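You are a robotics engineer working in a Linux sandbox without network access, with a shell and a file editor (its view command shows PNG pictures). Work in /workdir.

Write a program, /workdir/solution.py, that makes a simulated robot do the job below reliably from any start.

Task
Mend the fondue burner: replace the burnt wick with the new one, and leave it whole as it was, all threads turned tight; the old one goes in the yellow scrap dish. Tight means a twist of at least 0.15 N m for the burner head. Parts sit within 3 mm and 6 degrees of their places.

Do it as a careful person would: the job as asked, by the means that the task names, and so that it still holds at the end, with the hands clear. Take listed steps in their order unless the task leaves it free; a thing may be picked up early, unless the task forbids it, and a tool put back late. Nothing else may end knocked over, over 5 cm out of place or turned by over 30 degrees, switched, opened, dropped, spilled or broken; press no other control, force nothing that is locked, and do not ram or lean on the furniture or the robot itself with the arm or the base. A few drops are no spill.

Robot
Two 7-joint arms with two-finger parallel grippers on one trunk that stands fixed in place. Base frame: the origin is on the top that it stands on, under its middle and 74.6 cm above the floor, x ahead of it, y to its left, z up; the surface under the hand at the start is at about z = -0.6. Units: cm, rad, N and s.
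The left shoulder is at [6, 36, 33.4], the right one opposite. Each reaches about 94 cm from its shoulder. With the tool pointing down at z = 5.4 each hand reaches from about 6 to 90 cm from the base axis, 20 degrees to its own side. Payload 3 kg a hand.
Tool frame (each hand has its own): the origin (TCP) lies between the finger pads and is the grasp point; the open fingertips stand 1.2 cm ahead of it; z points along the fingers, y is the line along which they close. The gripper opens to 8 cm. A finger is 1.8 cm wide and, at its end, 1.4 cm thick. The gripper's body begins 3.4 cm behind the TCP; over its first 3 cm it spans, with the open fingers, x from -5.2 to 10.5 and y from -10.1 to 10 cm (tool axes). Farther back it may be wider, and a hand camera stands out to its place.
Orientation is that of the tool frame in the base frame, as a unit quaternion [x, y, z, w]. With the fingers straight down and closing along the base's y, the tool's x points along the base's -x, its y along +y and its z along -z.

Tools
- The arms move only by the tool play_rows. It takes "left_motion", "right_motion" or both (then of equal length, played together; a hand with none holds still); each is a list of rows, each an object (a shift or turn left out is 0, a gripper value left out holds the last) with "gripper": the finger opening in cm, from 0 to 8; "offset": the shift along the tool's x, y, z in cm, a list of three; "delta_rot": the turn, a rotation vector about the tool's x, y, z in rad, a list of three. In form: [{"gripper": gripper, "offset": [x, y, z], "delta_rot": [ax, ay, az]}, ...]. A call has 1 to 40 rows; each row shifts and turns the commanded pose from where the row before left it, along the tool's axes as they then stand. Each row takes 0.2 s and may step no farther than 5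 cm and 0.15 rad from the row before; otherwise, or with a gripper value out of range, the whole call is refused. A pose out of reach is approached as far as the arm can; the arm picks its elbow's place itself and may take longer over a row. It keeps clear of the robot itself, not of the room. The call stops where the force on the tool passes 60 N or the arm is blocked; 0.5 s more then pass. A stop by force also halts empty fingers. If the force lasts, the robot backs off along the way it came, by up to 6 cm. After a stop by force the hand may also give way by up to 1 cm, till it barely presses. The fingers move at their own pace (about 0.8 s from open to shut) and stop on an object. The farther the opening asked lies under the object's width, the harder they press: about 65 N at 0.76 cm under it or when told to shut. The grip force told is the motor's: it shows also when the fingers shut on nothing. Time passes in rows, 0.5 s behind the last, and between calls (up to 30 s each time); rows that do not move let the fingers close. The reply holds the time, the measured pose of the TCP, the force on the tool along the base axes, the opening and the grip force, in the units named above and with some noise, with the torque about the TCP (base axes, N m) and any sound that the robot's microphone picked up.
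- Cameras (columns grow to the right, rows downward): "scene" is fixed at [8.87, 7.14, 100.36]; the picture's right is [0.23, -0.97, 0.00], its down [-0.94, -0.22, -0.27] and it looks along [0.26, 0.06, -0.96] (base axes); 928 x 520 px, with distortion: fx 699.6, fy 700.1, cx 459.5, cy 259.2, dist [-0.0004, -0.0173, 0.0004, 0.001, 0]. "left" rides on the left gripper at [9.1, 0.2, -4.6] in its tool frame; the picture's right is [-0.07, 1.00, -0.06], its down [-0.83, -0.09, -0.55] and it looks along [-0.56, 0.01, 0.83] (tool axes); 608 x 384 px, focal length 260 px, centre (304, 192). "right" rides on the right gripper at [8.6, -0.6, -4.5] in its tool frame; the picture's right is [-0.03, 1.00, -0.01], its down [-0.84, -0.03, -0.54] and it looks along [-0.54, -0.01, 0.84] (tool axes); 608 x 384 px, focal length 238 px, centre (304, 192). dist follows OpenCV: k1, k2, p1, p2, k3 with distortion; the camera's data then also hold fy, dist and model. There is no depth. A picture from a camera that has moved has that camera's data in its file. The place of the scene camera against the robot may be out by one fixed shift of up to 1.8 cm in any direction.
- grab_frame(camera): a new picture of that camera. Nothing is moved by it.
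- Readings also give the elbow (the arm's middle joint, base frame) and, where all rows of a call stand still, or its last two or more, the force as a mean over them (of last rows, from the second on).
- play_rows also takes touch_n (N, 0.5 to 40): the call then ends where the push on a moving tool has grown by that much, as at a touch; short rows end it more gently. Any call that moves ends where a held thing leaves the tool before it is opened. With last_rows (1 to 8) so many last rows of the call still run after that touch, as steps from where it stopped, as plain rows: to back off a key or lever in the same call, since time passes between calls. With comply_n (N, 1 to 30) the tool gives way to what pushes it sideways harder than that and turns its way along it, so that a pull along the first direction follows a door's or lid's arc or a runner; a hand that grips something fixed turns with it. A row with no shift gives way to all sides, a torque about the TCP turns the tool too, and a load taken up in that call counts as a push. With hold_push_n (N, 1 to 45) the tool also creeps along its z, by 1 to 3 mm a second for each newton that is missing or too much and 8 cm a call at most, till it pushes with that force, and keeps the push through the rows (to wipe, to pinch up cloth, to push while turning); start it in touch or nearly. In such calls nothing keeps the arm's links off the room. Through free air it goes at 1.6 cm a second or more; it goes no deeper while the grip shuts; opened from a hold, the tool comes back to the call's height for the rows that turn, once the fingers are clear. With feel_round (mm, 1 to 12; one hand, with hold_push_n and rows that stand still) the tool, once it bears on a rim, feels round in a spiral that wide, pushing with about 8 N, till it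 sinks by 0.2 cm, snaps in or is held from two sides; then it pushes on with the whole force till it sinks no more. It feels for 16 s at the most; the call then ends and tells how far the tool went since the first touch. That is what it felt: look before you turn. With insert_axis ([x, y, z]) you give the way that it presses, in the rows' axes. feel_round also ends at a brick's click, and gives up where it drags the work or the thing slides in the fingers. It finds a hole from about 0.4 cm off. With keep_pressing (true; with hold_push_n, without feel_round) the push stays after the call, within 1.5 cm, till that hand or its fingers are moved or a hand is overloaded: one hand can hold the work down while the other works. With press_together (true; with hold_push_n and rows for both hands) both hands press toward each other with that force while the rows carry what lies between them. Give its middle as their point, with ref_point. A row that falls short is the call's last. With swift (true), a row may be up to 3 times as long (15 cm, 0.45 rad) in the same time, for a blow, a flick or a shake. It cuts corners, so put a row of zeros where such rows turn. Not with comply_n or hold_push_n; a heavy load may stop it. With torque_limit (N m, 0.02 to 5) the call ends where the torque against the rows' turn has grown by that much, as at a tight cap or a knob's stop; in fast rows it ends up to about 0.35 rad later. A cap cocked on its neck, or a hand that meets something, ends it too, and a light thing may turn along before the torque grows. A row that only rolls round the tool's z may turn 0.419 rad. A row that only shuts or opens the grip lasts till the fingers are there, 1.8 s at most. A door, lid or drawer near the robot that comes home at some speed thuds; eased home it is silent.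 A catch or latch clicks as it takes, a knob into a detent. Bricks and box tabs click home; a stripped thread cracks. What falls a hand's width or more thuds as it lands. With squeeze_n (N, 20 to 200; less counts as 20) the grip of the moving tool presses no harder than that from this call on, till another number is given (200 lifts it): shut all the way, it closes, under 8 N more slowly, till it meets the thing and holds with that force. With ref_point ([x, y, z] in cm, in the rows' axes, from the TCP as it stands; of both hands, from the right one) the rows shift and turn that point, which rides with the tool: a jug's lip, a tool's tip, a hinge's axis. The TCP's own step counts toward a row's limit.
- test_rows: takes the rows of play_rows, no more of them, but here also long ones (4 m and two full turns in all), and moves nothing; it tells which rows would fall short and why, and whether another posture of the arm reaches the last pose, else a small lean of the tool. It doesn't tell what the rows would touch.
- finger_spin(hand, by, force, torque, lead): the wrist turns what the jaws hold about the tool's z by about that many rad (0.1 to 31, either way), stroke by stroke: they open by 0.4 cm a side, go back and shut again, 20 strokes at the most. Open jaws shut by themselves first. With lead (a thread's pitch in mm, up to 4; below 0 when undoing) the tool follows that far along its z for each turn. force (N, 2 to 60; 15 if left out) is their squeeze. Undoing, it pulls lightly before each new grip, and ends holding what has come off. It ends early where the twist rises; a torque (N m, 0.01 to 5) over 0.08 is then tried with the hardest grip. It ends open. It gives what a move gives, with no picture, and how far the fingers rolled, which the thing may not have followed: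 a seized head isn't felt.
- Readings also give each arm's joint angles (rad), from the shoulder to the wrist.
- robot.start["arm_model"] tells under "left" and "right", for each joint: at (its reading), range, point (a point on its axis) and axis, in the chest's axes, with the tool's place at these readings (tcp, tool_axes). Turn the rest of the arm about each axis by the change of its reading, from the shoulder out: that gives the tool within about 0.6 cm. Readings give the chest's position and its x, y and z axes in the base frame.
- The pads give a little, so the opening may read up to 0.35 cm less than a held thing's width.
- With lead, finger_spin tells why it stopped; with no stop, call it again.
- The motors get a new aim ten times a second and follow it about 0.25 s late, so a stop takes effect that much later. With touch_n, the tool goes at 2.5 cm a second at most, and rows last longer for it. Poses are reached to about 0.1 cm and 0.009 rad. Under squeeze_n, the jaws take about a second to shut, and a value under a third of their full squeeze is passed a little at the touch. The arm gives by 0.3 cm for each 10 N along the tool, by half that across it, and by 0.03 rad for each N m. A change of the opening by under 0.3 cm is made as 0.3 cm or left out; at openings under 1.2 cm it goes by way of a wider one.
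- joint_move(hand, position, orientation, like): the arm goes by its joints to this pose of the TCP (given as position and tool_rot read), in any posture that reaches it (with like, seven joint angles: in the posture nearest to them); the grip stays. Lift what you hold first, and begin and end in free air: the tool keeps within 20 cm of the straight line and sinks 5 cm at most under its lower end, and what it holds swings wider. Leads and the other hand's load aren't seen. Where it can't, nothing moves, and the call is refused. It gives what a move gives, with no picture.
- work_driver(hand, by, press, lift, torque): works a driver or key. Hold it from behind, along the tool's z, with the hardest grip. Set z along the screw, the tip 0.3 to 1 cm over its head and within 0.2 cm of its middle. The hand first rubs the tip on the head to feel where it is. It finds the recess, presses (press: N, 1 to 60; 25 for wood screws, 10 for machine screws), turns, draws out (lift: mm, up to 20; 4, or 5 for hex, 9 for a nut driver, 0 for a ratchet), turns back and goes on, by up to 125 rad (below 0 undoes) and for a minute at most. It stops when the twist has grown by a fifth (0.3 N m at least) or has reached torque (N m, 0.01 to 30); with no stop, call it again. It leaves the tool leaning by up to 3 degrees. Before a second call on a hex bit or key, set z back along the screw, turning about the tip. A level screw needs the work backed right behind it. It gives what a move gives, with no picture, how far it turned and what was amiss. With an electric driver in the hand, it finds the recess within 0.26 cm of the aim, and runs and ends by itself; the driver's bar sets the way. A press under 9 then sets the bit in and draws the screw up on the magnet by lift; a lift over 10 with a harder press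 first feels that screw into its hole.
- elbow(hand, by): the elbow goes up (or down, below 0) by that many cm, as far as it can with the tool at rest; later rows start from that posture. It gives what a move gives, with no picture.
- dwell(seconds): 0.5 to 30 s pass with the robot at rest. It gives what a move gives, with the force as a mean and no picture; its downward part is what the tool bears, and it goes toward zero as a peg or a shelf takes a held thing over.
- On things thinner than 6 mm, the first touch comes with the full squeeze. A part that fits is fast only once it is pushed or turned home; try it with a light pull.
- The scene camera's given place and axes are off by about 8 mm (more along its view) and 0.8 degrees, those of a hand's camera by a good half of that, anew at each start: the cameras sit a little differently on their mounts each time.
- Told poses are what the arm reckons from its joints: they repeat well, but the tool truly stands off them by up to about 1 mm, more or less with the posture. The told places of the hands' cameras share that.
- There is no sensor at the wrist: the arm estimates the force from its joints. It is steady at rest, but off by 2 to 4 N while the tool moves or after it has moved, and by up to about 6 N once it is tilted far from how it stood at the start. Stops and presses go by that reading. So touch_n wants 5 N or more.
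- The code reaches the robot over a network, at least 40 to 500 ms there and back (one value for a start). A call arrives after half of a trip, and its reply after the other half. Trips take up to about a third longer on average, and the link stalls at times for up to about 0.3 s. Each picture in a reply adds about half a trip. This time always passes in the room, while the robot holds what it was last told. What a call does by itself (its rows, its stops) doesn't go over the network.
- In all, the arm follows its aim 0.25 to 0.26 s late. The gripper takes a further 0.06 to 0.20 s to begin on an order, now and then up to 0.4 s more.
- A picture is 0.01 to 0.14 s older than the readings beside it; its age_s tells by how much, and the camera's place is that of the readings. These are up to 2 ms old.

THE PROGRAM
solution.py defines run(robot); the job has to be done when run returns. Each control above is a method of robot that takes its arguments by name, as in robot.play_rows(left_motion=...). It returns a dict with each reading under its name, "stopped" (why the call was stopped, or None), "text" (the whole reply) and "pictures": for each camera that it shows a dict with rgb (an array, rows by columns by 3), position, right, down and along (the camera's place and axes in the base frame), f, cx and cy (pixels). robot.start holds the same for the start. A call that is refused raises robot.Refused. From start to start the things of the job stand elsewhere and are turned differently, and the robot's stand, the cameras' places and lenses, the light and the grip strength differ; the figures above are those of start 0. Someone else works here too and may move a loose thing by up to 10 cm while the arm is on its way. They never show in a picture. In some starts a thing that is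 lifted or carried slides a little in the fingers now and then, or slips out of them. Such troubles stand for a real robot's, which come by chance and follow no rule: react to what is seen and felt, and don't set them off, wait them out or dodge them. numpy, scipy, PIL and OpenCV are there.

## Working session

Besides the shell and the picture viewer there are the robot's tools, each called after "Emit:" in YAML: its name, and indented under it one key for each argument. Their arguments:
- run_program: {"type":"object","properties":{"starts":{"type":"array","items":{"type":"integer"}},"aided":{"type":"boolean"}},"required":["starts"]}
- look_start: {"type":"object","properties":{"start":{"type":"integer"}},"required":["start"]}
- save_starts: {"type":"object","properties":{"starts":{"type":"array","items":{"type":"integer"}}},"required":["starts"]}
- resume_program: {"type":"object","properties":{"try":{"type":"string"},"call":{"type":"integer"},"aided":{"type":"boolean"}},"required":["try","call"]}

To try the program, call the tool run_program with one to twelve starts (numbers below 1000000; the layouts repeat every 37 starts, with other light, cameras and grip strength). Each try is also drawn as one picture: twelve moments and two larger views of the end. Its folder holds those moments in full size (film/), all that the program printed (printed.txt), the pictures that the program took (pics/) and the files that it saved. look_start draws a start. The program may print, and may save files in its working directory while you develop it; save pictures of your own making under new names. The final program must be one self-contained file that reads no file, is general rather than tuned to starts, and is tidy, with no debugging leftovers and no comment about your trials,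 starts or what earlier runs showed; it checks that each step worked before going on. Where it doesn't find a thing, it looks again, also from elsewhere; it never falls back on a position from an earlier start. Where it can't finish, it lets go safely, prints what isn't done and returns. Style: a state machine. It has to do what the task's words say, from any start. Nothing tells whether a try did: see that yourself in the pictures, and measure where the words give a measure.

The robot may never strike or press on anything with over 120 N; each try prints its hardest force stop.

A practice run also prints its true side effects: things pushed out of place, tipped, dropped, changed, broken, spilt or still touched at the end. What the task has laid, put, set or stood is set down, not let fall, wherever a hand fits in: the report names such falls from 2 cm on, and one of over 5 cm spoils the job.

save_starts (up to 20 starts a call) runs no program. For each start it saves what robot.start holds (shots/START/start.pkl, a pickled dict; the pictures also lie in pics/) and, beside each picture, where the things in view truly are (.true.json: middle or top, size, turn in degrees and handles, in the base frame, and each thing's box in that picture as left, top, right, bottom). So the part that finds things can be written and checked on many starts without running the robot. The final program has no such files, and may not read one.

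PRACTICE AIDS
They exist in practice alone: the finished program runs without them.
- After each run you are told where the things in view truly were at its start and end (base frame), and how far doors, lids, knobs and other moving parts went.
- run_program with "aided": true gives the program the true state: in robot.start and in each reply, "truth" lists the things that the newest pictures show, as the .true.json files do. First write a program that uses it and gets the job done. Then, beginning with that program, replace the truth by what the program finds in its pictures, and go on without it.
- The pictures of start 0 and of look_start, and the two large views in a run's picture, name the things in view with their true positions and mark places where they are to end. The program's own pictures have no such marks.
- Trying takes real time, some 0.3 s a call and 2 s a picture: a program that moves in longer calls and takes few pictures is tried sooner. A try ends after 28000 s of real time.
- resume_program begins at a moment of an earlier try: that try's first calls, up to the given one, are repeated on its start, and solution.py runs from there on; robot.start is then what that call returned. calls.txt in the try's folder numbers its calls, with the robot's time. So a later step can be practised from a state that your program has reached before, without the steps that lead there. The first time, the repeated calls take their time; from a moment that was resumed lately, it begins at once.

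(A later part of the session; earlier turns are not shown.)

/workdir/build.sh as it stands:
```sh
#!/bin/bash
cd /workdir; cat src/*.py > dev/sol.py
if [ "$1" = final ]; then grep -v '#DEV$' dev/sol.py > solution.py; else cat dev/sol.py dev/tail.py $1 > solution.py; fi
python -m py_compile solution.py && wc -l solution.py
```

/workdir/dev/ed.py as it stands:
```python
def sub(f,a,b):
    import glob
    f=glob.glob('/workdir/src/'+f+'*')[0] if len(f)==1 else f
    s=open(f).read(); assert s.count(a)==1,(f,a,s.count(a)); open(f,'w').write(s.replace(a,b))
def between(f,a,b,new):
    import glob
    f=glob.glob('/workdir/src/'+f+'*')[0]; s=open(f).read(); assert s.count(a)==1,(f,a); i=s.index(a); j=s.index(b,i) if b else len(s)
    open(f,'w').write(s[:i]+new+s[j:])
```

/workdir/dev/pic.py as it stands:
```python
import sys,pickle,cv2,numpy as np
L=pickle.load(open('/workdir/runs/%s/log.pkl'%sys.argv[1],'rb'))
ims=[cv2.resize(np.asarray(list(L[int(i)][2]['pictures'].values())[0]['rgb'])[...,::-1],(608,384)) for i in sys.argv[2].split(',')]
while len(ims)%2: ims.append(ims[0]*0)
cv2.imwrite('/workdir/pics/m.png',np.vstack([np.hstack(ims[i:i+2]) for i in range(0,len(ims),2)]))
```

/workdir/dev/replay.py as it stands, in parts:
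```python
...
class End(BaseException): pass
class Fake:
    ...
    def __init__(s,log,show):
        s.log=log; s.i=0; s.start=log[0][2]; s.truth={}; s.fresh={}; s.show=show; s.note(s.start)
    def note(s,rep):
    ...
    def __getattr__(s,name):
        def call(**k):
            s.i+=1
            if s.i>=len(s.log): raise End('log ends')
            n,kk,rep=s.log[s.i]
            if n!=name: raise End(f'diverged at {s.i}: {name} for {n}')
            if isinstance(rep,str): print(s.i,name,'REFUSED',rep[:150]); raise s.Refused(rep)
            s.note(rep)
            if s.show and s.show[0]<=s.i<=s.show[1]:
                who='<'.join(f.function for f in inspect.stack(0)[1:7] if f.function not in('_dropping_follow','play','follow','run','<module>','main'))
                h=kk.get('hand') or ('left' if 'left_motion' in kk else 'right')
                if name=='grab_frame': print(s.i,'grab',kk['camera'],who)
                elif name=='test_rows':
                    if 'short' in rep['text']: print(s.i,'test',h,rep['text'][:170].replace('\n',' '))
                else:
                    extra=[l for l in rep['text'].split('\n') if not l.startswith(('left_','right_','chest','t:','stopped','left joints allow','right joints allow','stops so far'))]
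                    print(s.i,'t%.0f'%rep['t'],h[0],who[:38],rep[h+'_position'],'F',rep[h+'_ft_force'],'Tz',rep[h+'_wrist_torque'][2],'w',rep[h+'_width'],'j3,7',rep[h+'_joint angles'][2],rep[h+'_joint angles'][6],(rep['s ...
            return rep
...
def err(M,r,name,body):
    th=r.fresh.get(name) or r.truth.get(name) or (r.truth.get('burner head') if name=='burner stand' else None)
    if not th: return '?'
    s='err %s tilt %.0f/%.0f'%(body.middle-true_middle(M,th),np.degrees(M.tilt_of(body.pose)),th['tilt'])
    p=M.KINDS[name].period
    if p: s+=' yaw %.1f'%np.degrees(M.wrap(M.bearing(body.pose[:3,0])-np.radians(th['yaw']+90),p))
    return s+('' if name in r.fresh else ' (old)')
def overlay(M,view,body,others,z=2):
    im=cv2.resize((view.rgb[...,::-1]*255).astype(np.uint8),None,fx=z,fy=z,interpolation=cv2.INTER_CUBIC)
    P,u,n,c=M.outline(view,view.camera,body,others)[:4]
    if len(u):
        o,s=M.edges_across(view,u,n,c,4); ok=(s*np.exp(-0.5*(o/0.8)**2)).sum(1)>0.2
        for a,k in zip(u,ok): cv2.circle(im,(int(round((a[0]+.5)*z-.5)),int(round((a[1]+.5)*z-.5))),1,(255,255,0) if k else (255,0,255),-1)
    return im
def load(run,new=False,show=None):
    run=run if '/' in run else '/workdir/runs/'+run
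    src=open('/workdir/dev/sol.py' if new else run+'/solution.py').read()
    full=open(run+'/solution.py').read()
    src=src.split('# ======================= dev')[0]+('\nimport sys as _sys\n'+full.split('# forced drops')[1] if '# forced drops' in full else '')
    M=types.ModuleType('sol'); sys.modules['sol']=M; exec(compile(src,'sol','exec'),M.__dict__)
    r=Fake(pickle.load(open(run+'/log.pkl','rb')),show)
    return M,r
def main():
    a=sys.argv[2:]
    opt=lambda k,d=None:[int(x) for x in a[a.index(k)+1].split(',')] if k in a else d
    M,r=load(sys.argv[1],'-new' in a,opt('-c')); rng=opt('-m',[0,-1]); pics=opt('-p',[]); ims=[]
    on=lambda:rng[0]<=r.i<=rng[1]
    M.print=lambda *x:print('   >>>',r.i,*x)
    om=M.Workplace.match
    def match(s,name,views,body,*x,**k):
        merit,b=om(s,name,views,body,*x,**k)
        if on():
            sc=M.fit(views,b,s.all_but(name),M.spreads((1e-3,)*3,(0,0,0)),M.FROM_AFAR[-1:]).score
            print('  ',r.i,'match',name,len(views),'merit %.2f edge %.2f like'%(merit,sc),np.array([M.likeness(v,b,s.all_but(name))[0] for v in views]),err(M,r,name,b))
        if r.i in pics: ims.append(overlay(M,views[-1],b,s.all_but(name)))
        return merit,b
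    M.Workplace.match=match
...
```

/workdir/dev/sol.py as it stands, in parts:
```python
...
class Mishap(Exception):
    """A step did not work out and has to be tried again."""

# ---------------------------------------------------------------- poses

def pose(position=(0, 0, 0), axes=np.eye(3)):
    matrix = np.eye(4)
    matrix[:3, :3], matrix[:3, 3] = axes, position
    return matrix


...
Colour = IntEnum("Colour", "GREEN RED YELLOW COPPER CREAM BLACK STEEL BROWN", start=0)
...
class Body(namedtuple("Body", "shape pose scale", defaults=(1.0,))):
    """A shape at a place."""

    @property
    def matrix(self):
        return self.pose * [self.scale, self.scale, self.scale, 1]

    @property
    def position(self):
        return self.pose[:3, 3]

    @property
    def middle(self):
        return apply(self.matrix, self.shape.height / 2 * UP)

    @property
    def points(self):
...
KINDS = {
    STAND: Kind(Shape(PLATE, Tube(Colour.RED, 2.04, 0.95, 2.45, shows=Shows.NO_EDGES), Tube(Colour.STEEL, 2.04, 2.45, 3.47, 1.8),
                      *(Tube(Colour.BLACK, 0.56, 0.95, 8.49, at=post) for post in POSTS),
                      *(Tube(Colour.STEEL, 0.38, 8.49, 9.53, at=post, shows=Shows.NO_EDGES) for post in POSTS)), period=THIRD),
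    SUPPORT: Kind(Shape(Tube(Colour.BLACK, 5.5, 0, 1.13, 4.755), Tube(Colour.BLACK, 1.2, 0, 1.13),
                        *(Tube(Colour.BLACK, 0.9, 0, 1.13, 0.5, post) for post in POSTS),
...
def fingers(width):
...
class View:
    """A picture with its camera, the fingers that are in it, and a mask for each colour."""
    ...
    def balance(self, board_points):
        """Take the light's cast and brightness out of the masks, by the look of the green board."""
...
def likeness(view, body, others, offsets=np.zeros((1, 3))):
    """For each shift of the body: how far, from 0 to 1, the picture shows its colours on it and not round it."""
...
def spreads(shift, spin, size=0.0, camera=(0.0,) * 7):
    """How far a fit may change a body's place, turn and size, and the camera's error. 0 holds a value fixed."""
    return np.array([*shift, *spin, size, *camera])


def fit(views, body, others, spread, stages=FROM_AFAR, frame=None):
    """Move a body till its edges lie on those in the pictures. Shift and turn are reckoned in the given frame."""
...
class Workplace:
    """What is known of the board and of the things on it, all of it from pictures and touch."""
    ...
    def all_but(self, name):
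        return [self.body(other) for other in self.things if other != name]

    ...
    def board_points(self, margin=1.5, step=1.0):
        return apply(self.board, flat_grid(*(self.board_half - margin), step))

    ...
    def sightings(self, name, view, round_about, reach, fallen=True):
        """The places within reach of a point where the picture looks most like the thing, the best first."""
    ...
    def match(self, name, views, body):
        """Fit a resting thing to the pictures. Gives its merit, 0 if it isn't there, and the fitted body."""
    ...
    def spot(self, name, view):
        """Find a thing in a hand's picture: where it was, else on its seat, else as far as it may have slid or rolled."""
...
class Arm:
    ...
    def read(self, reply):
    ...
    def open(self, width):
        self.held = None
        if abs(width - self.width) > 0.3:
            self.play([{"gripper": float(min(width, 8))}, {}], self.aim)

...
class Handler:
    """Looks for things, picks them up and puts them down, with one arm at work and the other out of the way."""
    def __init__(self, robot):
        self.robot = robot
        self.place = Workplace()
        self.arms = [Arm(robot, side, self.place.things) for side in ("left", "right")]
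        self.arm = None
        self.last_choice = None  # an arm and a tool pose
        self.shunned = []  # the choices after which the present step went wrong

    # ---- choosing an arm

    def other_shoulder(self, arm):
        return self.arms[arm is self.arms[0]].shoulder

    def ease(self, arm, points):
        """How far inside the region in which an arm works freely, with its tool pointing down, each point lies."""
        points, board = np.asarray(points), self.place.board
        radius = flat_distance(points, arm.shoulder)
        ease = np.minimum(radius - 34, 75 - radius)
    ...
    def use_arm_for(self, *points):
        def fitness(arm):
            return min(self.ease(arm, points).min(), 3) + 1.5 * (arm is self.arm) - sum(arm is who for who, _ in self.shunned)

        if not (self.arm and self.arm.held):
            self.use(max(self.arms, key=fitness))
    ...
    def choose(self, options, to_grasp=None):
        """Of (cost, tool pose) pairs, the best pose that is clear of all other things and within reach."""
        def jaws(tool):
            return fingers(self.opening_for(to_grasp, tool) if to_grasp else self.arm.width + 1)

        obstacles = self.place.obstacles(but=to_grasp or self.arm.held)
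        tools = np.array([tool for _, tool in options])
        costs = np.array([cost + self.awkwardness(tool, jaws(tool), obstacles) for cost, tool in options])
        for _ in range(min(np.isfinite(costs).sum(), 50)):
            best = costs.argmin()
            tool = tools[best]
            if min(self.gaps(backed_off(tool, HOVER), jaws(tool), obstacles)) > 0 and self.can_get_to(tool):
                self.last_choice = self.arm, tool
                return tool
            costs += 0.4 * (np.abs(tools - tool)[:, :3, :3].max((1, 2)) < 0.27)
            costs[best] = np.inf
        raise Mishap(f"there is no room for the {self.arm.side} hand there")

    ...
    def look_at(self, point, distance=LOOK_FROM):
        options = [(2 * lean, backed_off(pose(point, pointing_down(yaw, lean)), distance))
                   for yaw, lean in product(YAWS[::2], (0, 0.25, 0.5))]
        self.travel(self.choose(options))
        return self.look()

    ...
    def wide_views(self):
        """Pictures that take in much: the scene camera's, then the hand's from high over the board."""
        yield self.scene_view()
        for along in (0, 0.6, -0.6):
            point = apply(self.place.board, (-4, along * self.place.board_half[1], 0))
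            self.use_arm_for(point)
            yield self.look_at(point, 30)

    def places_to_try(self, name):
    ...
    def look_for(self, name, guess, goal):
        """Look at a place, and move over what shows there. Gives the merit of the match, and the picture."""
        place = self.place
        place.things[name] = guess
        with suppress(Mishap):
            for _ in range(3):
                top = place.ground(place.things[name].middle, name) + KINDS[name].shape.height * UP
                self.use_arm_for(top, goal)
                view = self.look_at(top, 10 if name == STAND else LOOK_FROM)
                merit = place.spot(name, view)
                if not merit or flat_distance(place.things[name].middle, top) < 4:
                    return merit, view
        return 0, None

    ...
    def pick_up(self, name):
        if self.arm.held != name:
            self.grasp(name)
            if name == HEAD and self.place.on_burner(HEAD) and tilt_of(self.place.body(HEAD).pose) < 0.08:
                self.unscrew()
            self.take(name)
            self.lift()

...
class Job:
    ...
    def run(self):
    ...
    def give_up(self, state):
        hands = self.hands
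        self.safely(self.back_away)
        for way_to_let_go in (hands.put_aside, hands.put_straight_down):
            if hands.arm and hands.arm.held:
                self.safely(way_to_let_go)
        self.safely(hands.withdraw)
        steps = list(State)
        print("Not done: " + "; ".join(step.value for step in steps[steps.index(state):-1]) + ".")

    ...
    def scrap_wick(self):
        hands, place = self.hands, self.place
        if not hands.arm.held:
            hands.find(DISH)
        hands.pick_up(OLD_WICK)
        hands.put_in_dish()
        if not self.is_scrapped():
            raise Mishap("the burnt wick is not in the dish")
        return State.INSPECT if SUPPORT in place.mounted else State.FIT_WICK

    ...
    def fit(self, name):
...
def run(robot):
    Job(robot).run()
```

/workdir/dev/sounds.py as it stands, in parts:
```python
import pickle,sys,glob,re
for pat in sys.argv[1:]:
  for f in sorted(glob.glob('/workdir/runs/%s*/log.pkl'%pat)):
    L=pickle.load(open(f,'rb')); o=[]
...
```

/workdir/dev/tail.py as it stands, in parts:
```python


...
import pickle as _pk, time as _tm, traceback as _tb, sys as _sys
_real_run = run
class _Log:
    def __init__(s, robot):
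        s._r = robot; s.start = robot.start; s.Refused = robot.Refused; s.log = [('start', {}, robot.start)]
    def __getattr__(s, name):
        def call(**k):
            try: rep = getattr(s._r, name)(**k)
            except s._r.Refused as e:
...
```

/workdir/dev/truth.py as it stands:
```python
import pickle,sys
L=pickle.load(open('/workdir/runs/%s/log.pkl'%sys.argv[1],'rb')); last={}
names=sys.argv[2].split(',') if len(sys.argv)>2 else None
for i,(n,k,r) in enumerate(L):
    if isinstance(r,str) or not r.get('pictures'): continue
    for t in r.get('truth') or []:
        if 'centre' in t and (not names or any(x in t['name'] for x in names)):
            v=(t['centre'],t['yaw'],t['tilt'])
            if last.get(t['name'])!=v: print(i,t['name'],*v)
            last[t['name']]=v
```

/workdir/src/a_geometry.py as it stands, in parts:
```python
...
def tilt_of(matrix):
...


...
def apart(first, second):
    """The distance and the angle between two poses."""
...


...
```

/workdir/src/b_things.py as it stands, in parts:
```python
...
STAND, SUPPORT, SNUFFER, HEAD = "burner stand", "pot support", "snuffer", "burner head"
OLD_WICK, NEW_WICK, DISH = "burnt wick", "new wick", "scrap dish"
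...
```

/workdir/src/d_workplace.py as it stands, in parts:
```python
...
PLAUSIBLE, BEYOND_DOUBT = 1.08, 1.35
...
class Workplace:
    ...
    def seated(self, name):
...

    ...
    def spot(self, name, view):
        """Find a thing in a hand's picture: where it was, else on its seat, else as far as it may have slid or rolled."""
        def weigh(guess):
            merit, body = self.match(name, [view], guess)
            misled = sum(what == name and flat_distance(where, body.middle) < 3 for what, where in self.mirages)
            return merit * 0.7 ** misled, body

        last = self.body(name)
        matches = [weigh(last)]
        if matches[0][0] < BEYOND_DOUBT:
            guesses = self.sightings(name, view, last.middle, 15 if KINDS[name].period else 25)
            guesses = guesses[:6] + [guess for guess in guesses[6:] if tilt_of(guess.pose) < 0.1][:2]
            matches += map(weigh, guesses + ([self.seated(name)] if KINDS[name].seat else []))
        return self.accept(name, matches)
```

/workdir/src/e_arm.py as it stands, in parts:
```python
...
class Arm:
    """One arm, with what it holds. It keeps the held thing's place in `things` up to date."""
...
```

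```bash
cd /workdir && cat > /tmp/e.py <<'E'
import sys; sys.path.insert(0,'/workdir/dev')
from ed import *
sub('a','''

# ---------------------------------------------------------------- poses''','''

class NoRoom(Mishap):
    """The hand can't get to a place."""


# ---------------------------------------------------------------- poses''')
sub('f','raise Mishap(f"there is no room','raise NoRoom(f"there is no room')
sub('f','with suppress(Mishap):','with suppress(NoRoom):')
sub('f','''            yield self.look_at(point, 30)
''','''            with suppress(NoRoom):
                yield self.look_at(point, 30)
''')
sub('f','''    # ---- choosing an arm
''','''    @property
    def held(self):
        return self.arm and self.arm.held

    # ---- choosing an arm
''')
sub('f','''            return min(self.ease(arm, points).min(), 3) + 1.5 * (arm is self.arm) - sum(arm is who for who, _ in self.shunned)

        if not (self.arm and self.arm.held):''','''            mishaps = sum(arm is who for who, _ in self.shunned)
            return min(self.ease(arm, points).min(), 3) + 1.5 * (arm is self.arm) + 0.2 * arm.calibrated - mishaps

        if not self.held:''')
sub('f','if self.arm.held != name:','if self.held != name:')
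sub('g','if hands.arm and hands.arm.held:','if hands.held:')
sub('g','if not hands.arm.held:','if not hands.held:')
E
python /tmp/e.py && ./build.sh && cat > dev/snap.py <<'E'
"""state of the workplace and the views at given calls of a try, for the newest code"""
import sys; sys.path.insert(0,'/workdir/dev')
from replay import *
def snaps(run,upto):
    f='/tmp/snap_%s_%d.pkl'%(run,upto)
    if os.path.exists(f): return pickle.load(open(f,'rb'))
    M,r=load(run); M.print=lambda *x:0; out={}; ol=M.Handler.look
    def look(s):
        v=ol(s); p=s.place
        out[r.i]=dict(things={n:(b.pose,b.scale) for n,b in p.things.items()},mounted=list(p.mounted),board=p.board,half=p.board_half,gap=p.leaflet_gap,
            pic=r.log[r.i][2]['pictures'][s.arm.side],ce=s.arm.camera_error,w=s.arm.width,tool=s.arm.pose,truth=dict(r.truth))
        if r.i>=upto: raise End()
        return v
    M.Handler.look=look
    try: M.run(r)
    except End: pass
    pickle.dump(out,open(f,'wb')); return out
def rebuild(M,d):
    p=M.Workplace(); p.things.update({n:M.Body(M.KINDS[n].shape,*v) for n,v in d['things'].items()})
    p.mounted,p.board,p.board_half,p.leaflet_gap=list(d['mounted']),d['board'],d['half'],d['gap']
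    v=M.View(d['pic'],d['ce'],[M.Body(M.fingers(d['w']),d['tool'])]); v.balance(p.board_points())
    return p,v,types.SimpleNamespace(fresh=d['truth'],truth=d['truth'])
if __name__=='__main__':
    import time,importlib.util
    S=[(a.split(':')[2],snaps(a.split(':')[0],int(a.split(':')[1]))[int(a.split(':')[1])]) for a in sys.argv[1:]]
    M=types.ModuleType('sol'); exec(open('/workdir/dev/sol.py').read(),M.__dict__); ims=[]
    for name,d in S:
        p,v,r=rebuild(M,d); t=time.process_time(); m=p.spot(name,v)
        print(name,'merit %.2f'%m,err(M,r,name,p.things[name]),'cpu %.0f'%(time.process_time()-t))
        ims.append(overlay(M,v,p.things[name],p.all_but(name),1))
    while len(ims)%2: ims.append(ims[0]*0)
    cv2.imwrite('/workdir/pics/m.png',np.vstack([np.hstack(ims[i:i+2]) for i in range(0,len(ims),2)]))
E
python dev/snap.py "031_start11:66:pot support" "031_start7:263:new wick" "031_start57:278:new wick"
```

```text
1750 solution.py
pot support merit 0.00 err [-2.32  0.81  8.  ] tilt 0/40 yaw -6.4 cpu 13
new wick merit 1.18 err [ 0.13  0.41 -0.29] tilt 92/90 cpu 1
new wick merit 1.29 err [-16.54   6.89   2.37] tilt 16/90 cpu 1
```

```bash
cd /workdir && cat > /tmp/g.py <<'E'
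import sys; sys.path.insert(0,'/workdir/dev')
from snap import *
d=snaps('031_start11',66)[66]
M=types.ModuleType('sol'); exec(open('/workdir/dev/sol.py').read(),M.__dict__)
p,v,r=rebuild(M,d); n=M.SUPPORT
G=p.sightings(n,v,p.things[n].middle,15); print(len(G)); ims=[]
for g in G[:14]:
    m,b=p.match(n,[v],g); f=M.fit([v],g,p.all_but(n),M.spreads((1,1,1),(.25,.25,.2)),frame=M.pose(g.middle,g.pose[:3,:3]))
    print('%.2f'%M.likeness(v,g,p.all_but(n))[0],err(M,r,n,g),'-> %.2f'%m,'| %.2f %.2f'%(f.score,M.likeness(v,f.body,p.all_but(n))[0]),err(M,r,n,f.body))
    ims.append(overlay(M,v,g,p.all_but(n),1))
ims=ims[:3]+[np.repeat(v.masks[M.Colour.BLACK][...,None],3,2).astype(np.uint8)*255]
cv2.imwrite('/workdir/pics/m.png',np.vstack([np.hstack(ims[i:i+2]) for i in range(0,len(ims),2)]))
E
python /tmp/g.py
```

```text
934
0.65 err [0.18 0.81 3.22] tilt 52/40 yaw 47.4 -> 0.00 | 0.42 0.56 err [0.19 0.34 1.09] tilt 51/40 yaw 54.0
0.65 err [0.18 1.31 3.52] tilt 52/40 yaw 43.5 -> 0.00 | 0.44 0.62 err [0.41 0.76 1.69] tilt 51/40 yaw 41.3
0.63 err [0.68 0.31 2.27] tilt 52/40 yaw 24.1 -> 0.00 | 0.50 0.60 err [0.56 0.03 0.69] tilt 53/40 yaw 28.1
0.63 err [0.68 0.81 2.81] tilt 52/40 yaw 36.7 -> 0.00 | 0.47 0.60 err [ 0.27 -0.03  0.68] tilt 52/40 yaw 37.9
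0.62 err [0.68 0.31 1.82] tilt 52/40 yaw 9.6 -> 0.00 | 0.45 0.52 err [-0.03  0.11  0.74] tilt 50/40 yaw 11.3
0.61 err [0.68 1.31 3.46] tilt 52/40 yaw 56.4 -> 0.00 | 0.46 0.61 err [0.5  0.63 1.55] tilt 52/40 yaw 55.8
0.61 err [0.18 0.31 1.82] tilt 52/40 yaw -6.3 -> 0.00 | 0.53 0.53 err [-0.52 -0.46 -0.26] tilt 48/40 yaw 2.2
0.61 err [-1.82 -0.19  3.4 ] tilt 52/40 yaw 40.7 -> 0.00 | 0.46 0.54 err [-2.59 -0.8   2.08] tilt 55/40 yaw 34.7
0.59 err [0.18 1.31 3.47] tilt 52/40 yaw 51.3 -> 0.00 | 0.40 0.59 err [0.33 0.88 1.81] tilt 51/40 yaw 44.7
0.58 err [-1.32 -0.19  3.1 ] tilt 52/40 yaw 50.2 -> 0.00 | 0.46 0.50 err [-1.95 -1.29  0.59] tilt 52/40 yaw 43.4
0.57 err [-1.82  0.31  1.24] tilt 34/40 yaw 8.1 -> 1.33 | 0.95 0.77 err [-1.08 -0.12  0.31] tilt 41/40 yaw 9.9
0.56 err [-2.32 -1.19  1.82] tilt 52/40 yaw -30.1 -> 0.00 | 0.35 0.47 err [-2.85 -1.39  0.9 ] tilt 52/40 yaw -32.6
0.56 err [-1.82 -0.19  2.64] tilt 52/40 yaw -58.5 -> 0.00 | 0.40 0.32 err [-1.74 -0.28  1.63] tilt 54/40 yaw -58.1
0.55 err [-1.82  0.31  1.61] tilt 34/40 yaw 19.1 -> 1.33 | 0.95 0.77 err [-1.08 -0.12  0.31] tilt 41/40 yaw 9.9
```

View /workdir/pics/m.png

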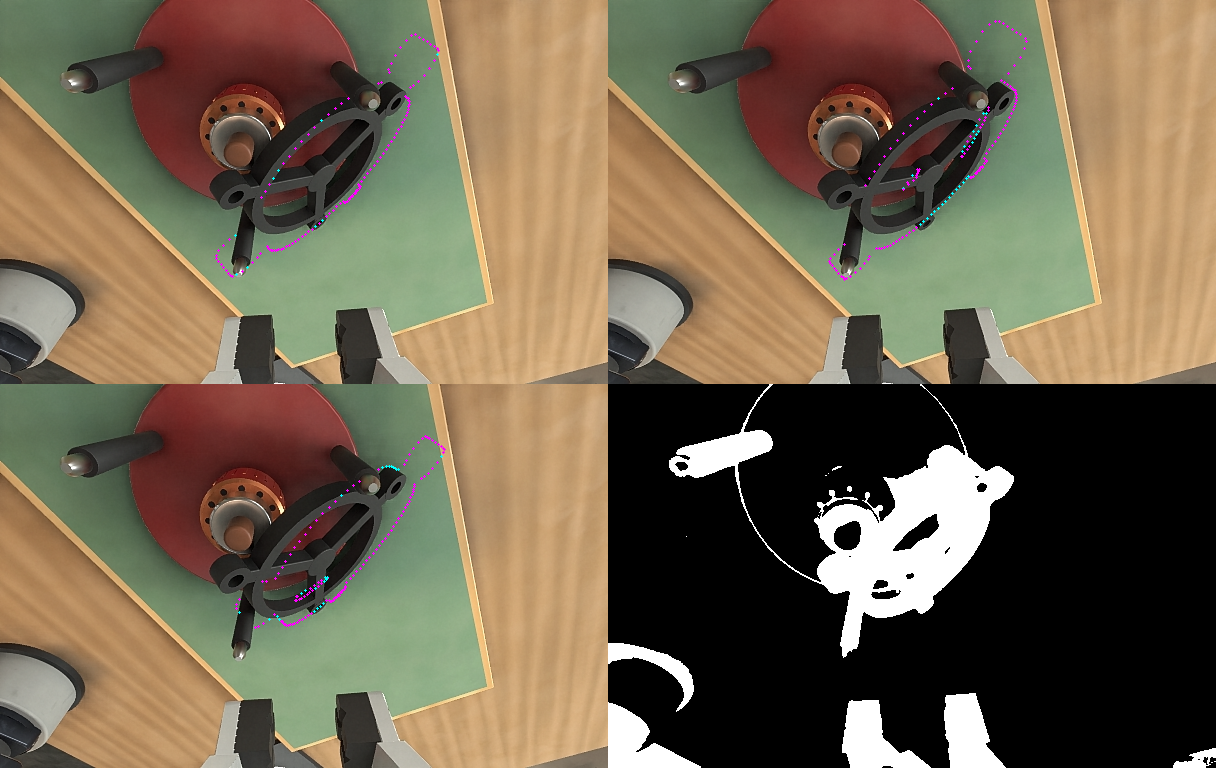

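```bash
cd /workdir && cat > /tmp/e.py <<'E'
import sys; sys.path.insert(0,'/workdir/dev')
from ed import *
sub('d','''            guesses = guesses[:6] + [guess for guess in guesses[6:] if tilt_of(guess.pose) < 0.1][:2]
            matches += map(weigh, guesses + ([self.seated(name)] if KINDS[name].seat else []))
''','''            upright = [guess for guess in guesses[6:] if tilt_of(guess.pose) < 0.1]
            matches += map(weigh, guesses[:6] + upright[:2] + ([self.seated(name)] if KINDS[name].seat else []))
            for guess in guesses[6:60 if name == SUPPORT else 20]:
                if max(merit for merit, _ in matches) < PLAUSIBLE + 0.12:
                    matches.append(weigh(guess))
''')
E
python /tmp/e.py && cat > dev/drop.py <<'E'

# forced drops
_follow = Arm.follow
_state = {}
def _dropping_follow(self, poses, **options):
    if 'rng' not in _state:
        rng = _state['rng'] = np.random.default_rng(int(np.asarray(self.robot.start['pictures']['scene']['rgb'], np.int64).sum()) + SEED)
        _state['left'] = Counter({n: 1 for n in DROP})
    rng = _state['rng']
    caller = _sys._getframe(2).f_code.co_name
    far = self.held and caller == 'travel' and poses and apart(self.aim, poses[-1])[0] > 6
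    if far and _state['left'][self.held] > 0 and rng.random() < (0.5 if self.held in (HEAD, SNUFFER, SUPPORT) and not _state.get(self.held) else 1):
        _state['left'][self.held] -= 1
        _follow(self, poses[:rng.integers(1, len(poses))], **options)
        name = self.held; print('DROP', name, np.round(self.pose[:3, 3]))
        rep = dict(self.robot.play_rows(**{self.side + '_motion': [{'gripper': min(self.width + 1.2, 8)}, {}, {}]}))
        rep['stopped'] = 'the held thing left the tool'
        return self.read(rep)
    if far: _state[self.held] = 1
    _follow(self, poses, **options)
Arm.follow = _dropping_follow
DROP = (SUPPORT, SNUFFER, HEAD, OLD_WICK, NEW_WICK); SEED = 0
E
python - <<'E'
s=open('/workdir/dev/tail.py').read()
if '_print' not in s:
    s=s.replace("_real_run = run\n","""_real_run = run
_print = print
def print(*a, **k):
    t = ' '.join(map(str, a))
    if t.startswith('Trying to'): t = '! ' + t.split(': ', 1)[1].replace('the ', '')[:110]
    _print('DONE' if t.startswith('The new wick is in') else t, **k)
""")
    open('/workdir/dev/tail.py','w').write(s)
E
./build.sh dev/drop.py; python dev/snap.py "031_start11:66:pot support" "031_start7:263:new wick"
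```

```text
1780 solution.py
pot support merit 1.33 err [-1.08 -0.12  0.31] tilt 41/40 yaw 9.8 cpu 14
new wick merit 1.18 err [ 0.13  0.41 -0.29] tilt 92/90 cpu 2
```

Emit:
run_program:
  starts: [11,57,7,1,101,33]
  aided: true

```text
start 11: the program ran to its end; ended at 1181 s after 640 calls; force stops 0; side effects: none; picture: runs/036_start11/film.png
truly, at the start (base frame, cm): new wick middle [23.8, 21.2, 1.8], turned 144.0 degrees; snuffer middle [32.4, 3.5, 7.0], turned -95.0 degrees; pot support middle [33.5, 3.4, 9.2], turned -95.0 degrees; burner head middle [32.4, 3.5, 4.7], turned -95.0 degrees; yellow scrap dish top [36.6, 29.5, 0.8], turned 59.0 degrees; fondue burner leaflet middle [62.2, 20.8, 12.6], turned -94.0 degrees; scrap dish middle [36.6, 29.5, 1.5], turned -121.0 degrees; burner stand middle [32.4, 3.5, 5.1], turned -95.0 degrees; green work board middle [32.4, 3.5, -0.1], turned -95.0 degrees
truly, at the end (base frame, cm): snuffer middle [32.7, 3.7, 7.0], turned 4.0 degrees; pot support middle [33.8, 3.5, 9.2], turned -95.0 degrees; burner head middle [32.7, 3.6, 4.7], turned 13.0 degrees; burnt wick middle [36.7, 29.5, 2.2], turned -131.0 degrees; yellow scrap dish top [36.6, 29.5, 0.8], turned 59.0 degrees
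DROP pot support [32. -3. 13.]
! pot support slipped out of fingers.
DROP snuffer [25. -7. 11.]
! snuffer slipped out of fingers.
DROP burnt wick [33.  4. 10.]
! burnt wick slipped out of fingers.
DROP new wick [30. 11. 14.]
! new wick slipped out of fingers.
! new wick did not come down on spot.
! right hand did not get to where it was sent: out of reach.
DROP burner head [22. -8.  9.]
! burner head slipped out of fingers.
tight 91 0.1 27 36 31 42 39 37
DONE
calls 641 cpu 97

start 57: the program ran to its end; ended at 1003 s after 583 calls; force stops 0; side effects: none; picture: runs/036_start57/film.png
truly, at the start (base frame, cm): new wick middle [61.2, -11.6, 1.2], turned -97.0 degrees; snuffer middle [39.1, -17.3, 7.8], turned 150.0 degrees; pot support middle [38.5, -18.3, 10.1], turned 150.0 degrees; burner head middle [39.1, -17.3, 5.4], turned 150.0 degrees; yellow scrap dish top [58.4, -32.1, 1.4], turned 158.0 degrees; fondue burner leaflet middle [35.6, -47.8, 13.1], turned 150.0 degrees; scrap dish middle [58.4, -32.1, 2.0], turned -22.0 degrees; burner stand middle [39.1, -17.3, 5.8], turned 150.0 degrees; green work board middle [39.1, -17.3, 0.4], turned 150.0 degrees
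truly, at the end (base frame, cm): snuffer middle [39.1, -17.3, 7.8], turned 149.0 degrees; pot support middle [38.6, -18.3, 10.1], turned 149.0 degrees; burner head middle [39.1, -17.2, 5.4], turned -98.0 degrees; burnt wick middle [58.5, -32.3, 2.8], turned -78.0 degrees; yellow scrap dish top [58.6, -32.2, 1.4], turned 157.0 degrees; fondue burner leaflet middle [35.6, -47.8, 13.1], turned 150.0 degrees
DROP burner head [ 33. -17.  16.]
! burner head slipped out of fingers.
DROP burnt wick [ 54. -27.  12.]
! burnt wick slipped out of fingers.
DROP new wick [ 41. -17.  16.]
! new wick slipped out of fingers.
tight 39 -0.07 37 43 45 56 59 71
DROP snuffer [36. -8. 15.]
! snuffer slipped out of fingers.
DROP pot support [22. -7.  9.]
! pot support slipped out of fingers.
DONE
calls 584 cpu 87

start 7: the program ran to its end; ended at 930 s after 557 calls; force stops 0; side effects: none; picture: runs/036_start7/film.png
truly, at the start (base frame, cm): new wick middle [18.1, 15.9, 2.0], turned -154.0 degrees; snuffer middle [29.6, -3.1, 7.4], turned -95.0 degrees; pot support middle [30.7, -3.2, 9.7], turned -95.0 degrees; burner head middle [29.6, -3.1, 4.9], turned -95.0 degrees; yellow scrap dish top [29.8, 16.4, 1.0], turned -65.0 degrees; fondue burner leaflet middle [58.0, 1.0, 12.7], turned -97.0 degrees; scrap dish middle [29.8, 16.4, 1.7], turned 115.0 degrees; burner stand middle [29.6, -3.1, 5.4], turned -95.0 degrees; green work board middle [29.6, -3.1, 0.0], turned -95.0 degrees
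truly, at the end (base frame, cm): snuffer middle [29.7, -3.1, 7.4], turned -45.0 degrees; pot support middle [30.7, -3.3, 9.7], turned -95.0 degrees; burner head middle [29.6, -3.1, 4.9], turned 178.0 degrees; burnt wick middle [29.4, 16.1, 2.7], turned -121.0 degrees; yellow scrap dish top [29.8, 16.3, 1.0], turned -65.0 degrees
DROP burnt wick [30. 14. 12.]
! burnt wick slipped out of fingers.
DROP new wick [28.  2. 14.]
! new wick slipped out of fingers.
DROP burner head [ 24. -15.  15.]
! burner head slipped out of fingers.
tight 31 -0.02 -7 -9 -11 7 48 66
DROP snuffer [ 19. -12.  10.]
! snuffer slipped out of fingers.
DROP pot support [ 30. -16.  13.]
! pot support slipped out of fingers.
DONE
calls 558 cpu 94

start 1: the program ran to its end; ended at 1873 s after 860 calls; force stops 0; side effects: none; picture: runs/036_start1/film.png
truly, at the start (base frame, cm): new wick middle [25.1, 23.3, 1.6], turned 99.0 degrees; snuffer middle [25.9, 2.6, 7.2], turned -125.0 degrees; pot support middle [26.8, 1.9, 9.6], turned -125.0 degrees; burner head middle [25.9, 2.6, 4.7], turned -125.0 degrees; yellow scrap dish top [42.1, 19.3, 0.5], turned -140.0 degrees; fondue burner leaflet middle [56.0, -4.0, 12.3], turned -125.0 degrees; scrap dish middle [42.1, 19.3, 1.2], turned 40.0 degrees
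truly, at the end (base frame, cm): new wick middle [25.2, 23.2, 1.6], turned 99.0 degrees; snuffer middle [22.7, -8.9, 1.5], turned -169.0 degrees; pot support middle [16.8, -19.1, 0.7], turned -110.0 degrees; burner head middle [14.1, 11.1, 2.0], turned -138.0 degrees; burnt wick middle [25.9, 2.5, 3.6], turned -136.0 degrees; yellow scrap dish top [42.1, 19.3, 0.5], turned -140.0 degrees
! burner head slipped out of fingers.
! burner head is no longer where it was.
DROP burner head [24.  6. 17.]
! burner head slipped out of fingers.
! burner head is no longer where it was.
! burner head is nowhere to be seen.
! burner head is nowhere to be seen.
! burner head is nowhere to be seen.
! burner head is nowhere to be seen.
! burner head is no longer where it was.
! burner head is nowhere to be seen.
Not done: unscrew the burner head; put the burnt wick in the scrap dish; put the new wick in; screw the burner head on; tighten the burner head; turn the stand back to how it stood; put the snuffer back; put the pot support back; look the work over; take the hands away.
calls 861 cpu 601

start 101: the program ran to its end; ended at 2219 s after 1114 calls; force stops 0; side effects: none; picture: runs/036_start101/film.png
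truly, at the start (base frame, cm): new wick middle [27.6, 23.2, 1.9], turned 130.0 degrees; snuffer middle [32.8, -0.9, 7.2], turned -104.0 degrees; pot support middle [33.9, -1.2, 9.5], turned -104.0 degrees; burner head middle [32.8, -0.9, 4.8], turned -104.0 degrees; yellow scrap dish top [42.3, 19.8, 0.8], turned -99.0 degrees; fondue burner leaflet middle [60.9, 1.7, 12.5], turned -103.0 degrees; scrap dish middle [42.3, 19.8, 1.5], turned 81.0 degrees; burner stand middle [32.8, -0.9, 5.2], turned -104.0 degrees
truly, at the end (base frame, cm): new wick middle [33.2, -1.0, 3.8], turned 13.0 degrees; snuffer middle [24.0, -2.3, 1.7], turned -67.0 degrees; pot support middle [25.5, -23.0, 1.0], turned -110.0 degrees; burner head middle [33.2, -1.0, 4.8], turned 137.0 degrees; burnt wick middle [42.6, 19.9, 2.3], turned -85.0 degrees; yellow scrap dish top [42.3, 19.7, 0.8], turned -99.0 degrees
DROP pot support [ 30. -21.  11.]
! pot support slipped out of fingers.
DROP burner head [ 35. -15.  12.]
! burner head slipped out of fingers.
! burner head is no longer where it was.
! burner head is no longer where it was.
DROP burnt wick [39.  9. 13.]
! burnt wick slipped out of fingers.
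DROP new wick [29. 21.  8.]
! new wick slipped out of fingers.
tight 35 0.0 28 27 31 33 55 71
turned -0.48
tight 15 0.01 23 25 27 47 56 64
DROP snuffer [32. -2. 15.]
! snuffer slipped out of fingers.
! there is no room for right hand there.
! there is no room for right hand there.
! there is no room for right hand there.
! there is no room for left hand there.
! there is no room for left hand there.
! there is no room for right hand there.
! there is no room for right hand there.
! there is no room for left hand there.
! there is no room for left hand there.
Not done: put the snuffer back; put the pot support back; look the work over; take the hands away.
calls 1115 cpu 564

start 33: the program ran to its end; ended at 1153 s after 589 calls; force stops 1, the hardest at 78 N; side effects: none; picture: runs/036_start33/film.png
truly, at the start (base frame, cm): new wick middle [12.5, 23.4, 0.5], turned -143.0 degrees; snuffer middle [24.6, 4.6, 6.9], turned -103.0 degrees; pot support middle [25.6, 4.4, 9.2], turned -103.0 degrees; burner head middle [24.6, 4.6, 4.5], turned -103.0 degrees; yellow scrap dish top [31.2, 27.7, 0.7], turned -99.0 degrees; fondue burner leaflet middle [53.1, 7.1, 12.4], turned -98.0 degrees; burner stand middle [24.6, 4.6, 4.9], turned -103.0 degrees; green work board middle [24.6, 4.6, -0.3], turned -103.0 degrees; scrap dish middle [31.2, 27.7, 1.3], turned 81.0 degrees
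truly, at the end (base frame, cm): snuffer middle [25.3, 4.9, 6.9], turned 172.0 degrees; pot support middle [26.3, 4.6, 9.2], turned -101.0 degrees; burner head middle [25.2, 4.8, 4.5], turned -142.0 degrees; burnt wick middle [31.6, 27.5, 2.1], turned -122.0 degrees; yellow scrap dish top [31.3, 27.7, 0.7], turned -99.0 degrees
DROP snuffer [18. -6. 12.]
! snuffer slipped out of fingers.
DROP burner head [15. -8.  8.]
! burner head slipped out of fingers.
DROP burnt wick [29. 17. 13.]
! burnt wick slipped out of fingers.
DROP new wick [18. 21. 11.]
! new wick slipped out of fingers.
! burner head is no longer where it was.
tight 43 -0.06 16 10 37 49 50 62
DROP pot support [24. -9. 13.]
! pot support slipped out of fingers.
DONE
calls 590 cpu 99
```

```bash
cd /workdir && cat > dev/best.awk <<'E'
/match/{m=$0; sub(/.*merit /,"",m); m+=0; k=$1 $3 $4; if(k!=c){if(b)print b; c=k; bm=-1}; if(m>bm){bm=m;b=$0}; next} {if(b)print b; b=""; print} END{if(b)print b}
E
sed -i 's/    try: M.run(r)\n    except End as e: print(e)//' dev/replay.py
python - <<'E'
s=open('/workdir/dev/replay.py').read()
s=s.replace("            if s.i>=len(s.log): raise End('log ends')","            if s.i>=len(s.log) or s.i>s.upto: raise End('log ends')").replace("s.log=log; s.i=0;","s.log=log; s.i=0; s.upto=9999;")
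s=s.replace("    on=lambda:rng[0]<=r.i<=rng[1]\n","    on=lambda:rng[0]<=r.i<=rng[1]\n    if '-c' in a or '-m' in a: r.upto=max(rng[1],opt('-c',[0,0])[1])\n")
open('/workdir/dev/replay.py','w').write(s)
E
python dev/truth.py 036_start1 head,stand | cut -c1-80; python dev/replay.py 036_start1 -m 180,330 | awk -f dev/best.awk | cut -c1-140; python dev/sounds.py 036_start33 | cut -c1-600
```

```text
0 burner head [25.9, 2.6, 4.7] -125.0 0
10 burner stand [25.9, 2.6, 5.1] -125.0 0
63 burner head [25.9, 2.5, 4.7] -125.0 0
63 burner stand [25.9, 2.5, 5.1] -125.0 0
119 burner head [25.9, 2.5, 4.7] -92.0 0
210 burner head [25.9, 2.6, 8.3] 57.0 0
216 burner head [25.3, 3.8, 5.4] 53.0 35
253 burner head [25.2, 3.7, 8.7] 55.0 35
261 burner head [14.1, 11.1, 2.0] -138.0 29
   210 match burner stand 1 merit 1.29 edge 0.73 like [0.83] err [ 0.09 -0.01 -0.01] tilt 0/0 yaw -0.5
   >>> 212 Trying to unscrew the burner head: the burner head slipped out of the fingers.
   216 match burner head 1 merit 0.00 edge 0.19 like [0.2] err [-0.89 -2.26  8.01] tilt 0/35
   224 match burner head 1 merit 1.07 edge 0.50 like [1.] err [17.64 18.85 -4.16] tilt 84/35
   227 match burner head 1 merit 1.13 edge 0.60 like [0.93] err [17.42 19.03 -4.29] tilt 78/35
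   231 match burner head 2 merit 0.00 edge 0.20 like [0.87 0.8 ] err [17.46 18.64 -3.69] tilt 78/35
   >>> 231 Trying to unscrew the burner head: the burner head is no longer where it was.
   235 match burner head 1 merit 1.01 edge 0.57 like [0.83] err [13.83 15.23 -3.26] tilt 95/35
   238 match burner head 1 merit 1.03 edge 0.57 like [0.93] err [17.44 18.44 -3.71] tilt 101/35
   241 match burner head 1 merit 1.24 edge 0.62 like [0.98] err [ 0.17 -0.46  0.08] tilt 11/35
   241 match burner stand 1 merit 1.37 edge 0.77 like [0.9] err [ 0.01 -0.12 -0.03] tilt 0/0 yaw -0.8
   245 match burner head 2 merit 1.36 edge 0.70 like [1. 1.] err [-0.09 -0.1  -0.05] tilt 36/35
   253 match burner stand 1 merit 1.47 edge 0.87 like [0.89] err [ 0.06 -0.06 -0.05] tilt 0/0 yaw -0.4
   >>> 256 DROP burner head [24.  6. 17.]
   >>> 257 Trying to unscrew the burner head: the burner head slipped out of the fingers.
   261 match burner head 1 merit 1.09 edge 0.62 like [0.93] err [26.48  7.37  0.39] tilt 147/29
   264 match burner head 1 merit 1.10 edge 0.56 like [1.] err [28.59 10.78 -0.02] tilt 97/29
   267 match burner head 1 merit 0.00 edge 0.51 like [0.93] err [28.69 10.87  0.13] tilt 97/29
   275 match burner head 1 merit 0.00 edge 0.41 like [0.89] err [26.41  6.67  0.55] tilt 39/29
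   282 match burner head 1 merit 1.01 edge 0.71 like [0.56] err [25.23  3.28  2.35] tilt 128/29
   285 match burner head 1 merit 1.00 edge 0.68 like [0.33] err [12.94 -8.85  2.58] tilt 0/29
   288 match burner head 1 merit 1.06 edge 0.67 like [0.41] err [11.84 -8.51  2.23] tilt 16/29
   294 match burner head 1 merit 0.00 edge 0.26 like [0.77] err [ 5.88 -9.68  1.21] tilt 0/29
   297 match burner head 1 merit 1.11 edge 0.73 like [0.41] err [11.62 -8.75  2.15] tilt 14/29
   297 match burner stand 1 merit 1.58 edge 1.00 like [0.88] err [-0.01 -0.02 -0.06] tilt 0/0 yaw -0.5
   300 match burner head 2 merit 0.00 edge 0.32 like [0.69 0.19] err [11.08 -8.93  0.71] tilt 0/29
   >>> 300 Trying to unscrew the burner head: the burner head is no longer where it was.
   308 match burner head 1 merit 0.00 edge 0.51 like [0.11] err [11.26 -8.29  2.07] tilt 0/29
   316 match burner head 1 merit 1.10 edge 0.60 like [0.71] err [13.18 -4.41  2.37] tilt 17/29
   319 match burner head 1 merit 0.00 edge 0.44 like [0.29] err [13.44 -4.23  2.32] tilt 30/29
   326 match burner head 1 merit 1.02 edge 0.71 like [0.59] err [25.13  3.21  2.52] tilt 128/29
log ends
036_start33 ['263 heard: thud', '401 the left tool went since the first touch: [0.21, 0.03, -0.04]', '401  row 3 (left hand): the force on the tool passed its limit at 78 N (the readings', '521 jm', '544 heard: thud']
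```

```bash
cd /workdir && python - <<'E'
import pickle
L=pickle.load(open('/workdir/runs/036_start1/log.pkl','rb'))
print([(i,k['camera']) for i,(n,k,r) in enumerate(L) if n=='grab_frame' and 255<i<300])
E
python dev/pic.py 036_start1 216,261,272,275; python dev/replay.py 036_start33 -c 385,403 -m 385,403 | awk -f dev/best.awk | grep -v "grab\|>>>" | cut -c1-170 | sed 's/j3,7 [-0-9.]* [-0-9.]*//'; python dev/truth.py 036_start33 "new wick,stand" | tail -12
```

```text
[(261, 'right'), (264, 'right'), (267, 'right'), (270, 'scene'), (275, 'left'), (282, 'right'), (285, 'right'), (288, 'right'), (291, 'right'), (294, 'right'), (297, 'right')]
385 t695 l move<travel<hover_over [12.72, -4.67, 8.49] F [1.1, -0.4, -0.6] Tz 0.03 w 3.78   
386 t697 l feel_to<close_on<grasp [12.68, -4.66, 5.09] F [-0.3, -0.4, -0.2] Tz 0.11 w 3.78   
387 t700 l feel_to<close_on<grasp [12.66, -4.69, 4.39] F [-0.6, 0.8, 1.9] Tz 0.09 w 3.78  row 11 (left hand): TOUCH 
388 t701 l move<close_on<grasp [12.67, -4.68, 4.51] F [0.5, 0.7, -0.7] Tz -0.01 w 3.78   
389 t703 l shut<close_on<grasp<pick_up<pick_up_up [12.66, -4.68, 4.48] F [0.6, 0.5, 0.0] Tz 0.07 w 2.44   
390 t705 l lift<pick_up<pick_up_upright [12.72, -4.69, 7.77] F [-0.1, 0.1, -3.0] Tz 0.13 w 2.44   
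392 t709 l move<travel<lower_onto_seat [24.86, 4.49, 16.07] F [0.0, -0.2, -1.2] Tz 0.14 w 2.44   
   393 hold burner head edge 0.96 was err [0.04 0.07 0.03] tilt 0/0 now err [0.03 0.03 0.07] tilt 0/0
   393 match burner stand 1 merit 1.48 edge 0.87 like [0.93] err [0.03 0.08 0.11] tilt 0/0 yaw 0.6
395 t712 l move<lower_onto_seat<fit_head [24.83, 4.64, 10.1] F [0.8, -0.6, -0.4] Tz 0.08 w 2.44   
   396 hold burner head edge 0.96 was err [-0.   -0.02  0.1 ] tilt 0/0 now err [ 0.01 -0.01  0.07] tilt 0/0
   396 match burner stand 1 merit 1.43 edge 0.81 like [0.93] err [0.06 0.1  0.09] tilt 0/0 yaw 0.5
398 t714 l move<lower_onto_seat<fit_head [24.78, 4.66, 9.7] F [0.6, 0.4, -1.8] Tz 0.1 w 2.44   
399 t715 l feel_to<lower_onto_seat<fit_head [24.8, 4.71, 8.82] F [1.1, -0.3, -0.8] Tz 0.07 w 2.44   
400 t718 l feel_to<lower_onto_seat<fit_head [24.89, 4.6, 7.75] F [0.9, 0.1, -1.1] Tz 0.06 w 2.44  row 13 (left hand): TOUCH 
401 t726 l feel_round<lower_onto_seat<fit_head [24.97, 4.67, 7.2] F [1.7, -0.2, -2.4] Tz 0.16 w 2.44  row 3 (left hand): the force on the tool passed its 
402 t728 l bear<feel_round<lower_onto_seat<fit_he [24.97, 4.67, 7.2] F [-0.1, 2.2, 5.6] Tz 0.2 w 2.44   
403 t795 l spin<run_down<fit_head [25.04, 4.81, 7.02] F [1.5, -0.4, -1.7] Tz 0.12 w 3.79   ['fingers rolled: 16.005', 'strokes: 7']
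log ends
0 burner stand [24.6, 4.6, 4.9] -103.0 0
206 burner stand [24.7, 4.5, 4.9] -103.0 0
330 new wick [18.2, 20.9, 1.7] -103.0 0
346 new wick [24.6, 4.6, 13.1] -165.0 0
349 new wick [24.6, 4.6, 6.7] -165.0 0
356 new wick [24.7, 4.6, 3.5] -165.0 0
407 new wick [25.1, 4.9, 3.5] -41.0 0
407 burner stand [25.1, 4.9, 4.9] 21.0 0
488 new wick [25.1, 4.9, 3.5] -42.0 0
488 burner stand [25.2, 4.9, 4.9] 20.0 0
571 new wick [25.3, 4.9, 3.5] -41.0 0
571 burner stand [25.2, 4.8, 4.9] 19.0 0Traceback (most recent call last):
  File "/workdir/dev/pic.py", line 3, in <module>
    ims=[cv2.resize(np.asarray(list(L[int(i)][2]['pictures'].values())[0]['rgb'])[...,::-1],(608,384)) for i in sys.argv[2].split(',')]
                               ~~~~~~~~~~~~~~~~~~~~~~~~~~~~~~~~~~~~~~~^^^
IndexError: list index out of range
```

View /workdir/pics/m.png

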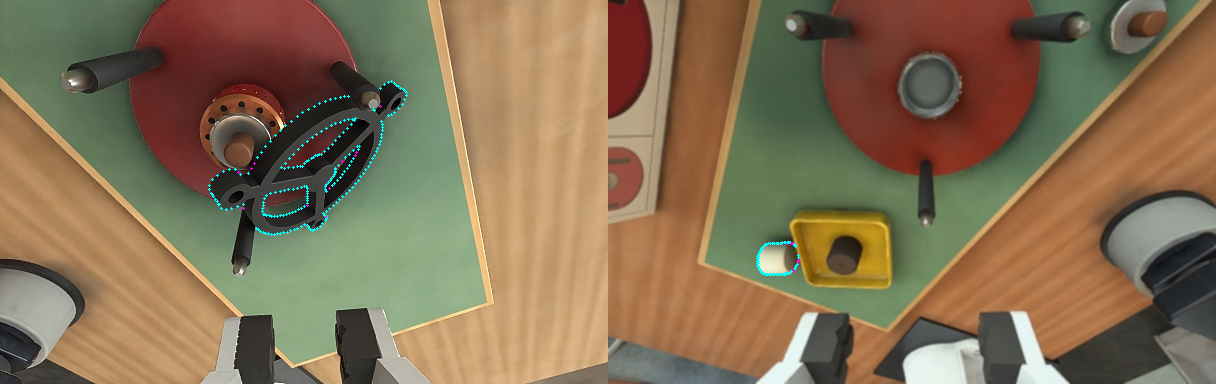

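```bash
cd /workdir && python dev/pic.py 036_start1 216,261,270,6; grep -l "went since" /dev/null; python dev/sounds.py 02 03 2>/dev/null | grep -o "^[0-9a-z_]*\|[0-9]* the [a-z]* tool went[^']*" | grep -B1 went
```

```text
024_start10
338 the right tool went since the first touch: [0.03, 0.08, -0.47]
--
029_start22
239 the right tool went since the first touch: [0.0, -0.11, -1.53]
--
029_start29
286 the left tool went since the first touch: [-0.25, 0.18, -0.01]
--
030_start12
341 the right tool went since the first touch: [0.16, -0.06, -0.02]
030_start21
294 the right tool went since the first touch: [-0.04, 0.0, -0.04]
030_start30
382 the right tool went since the first touch: [-0.22, -0.11, -0.29]
--
031_start5
473 the right tool went since the first touch: [0.01, -0.03, -0.78]
--
036_start33
401 the left tool went since the first touch: [0.21, 0.03, -0.04]
```

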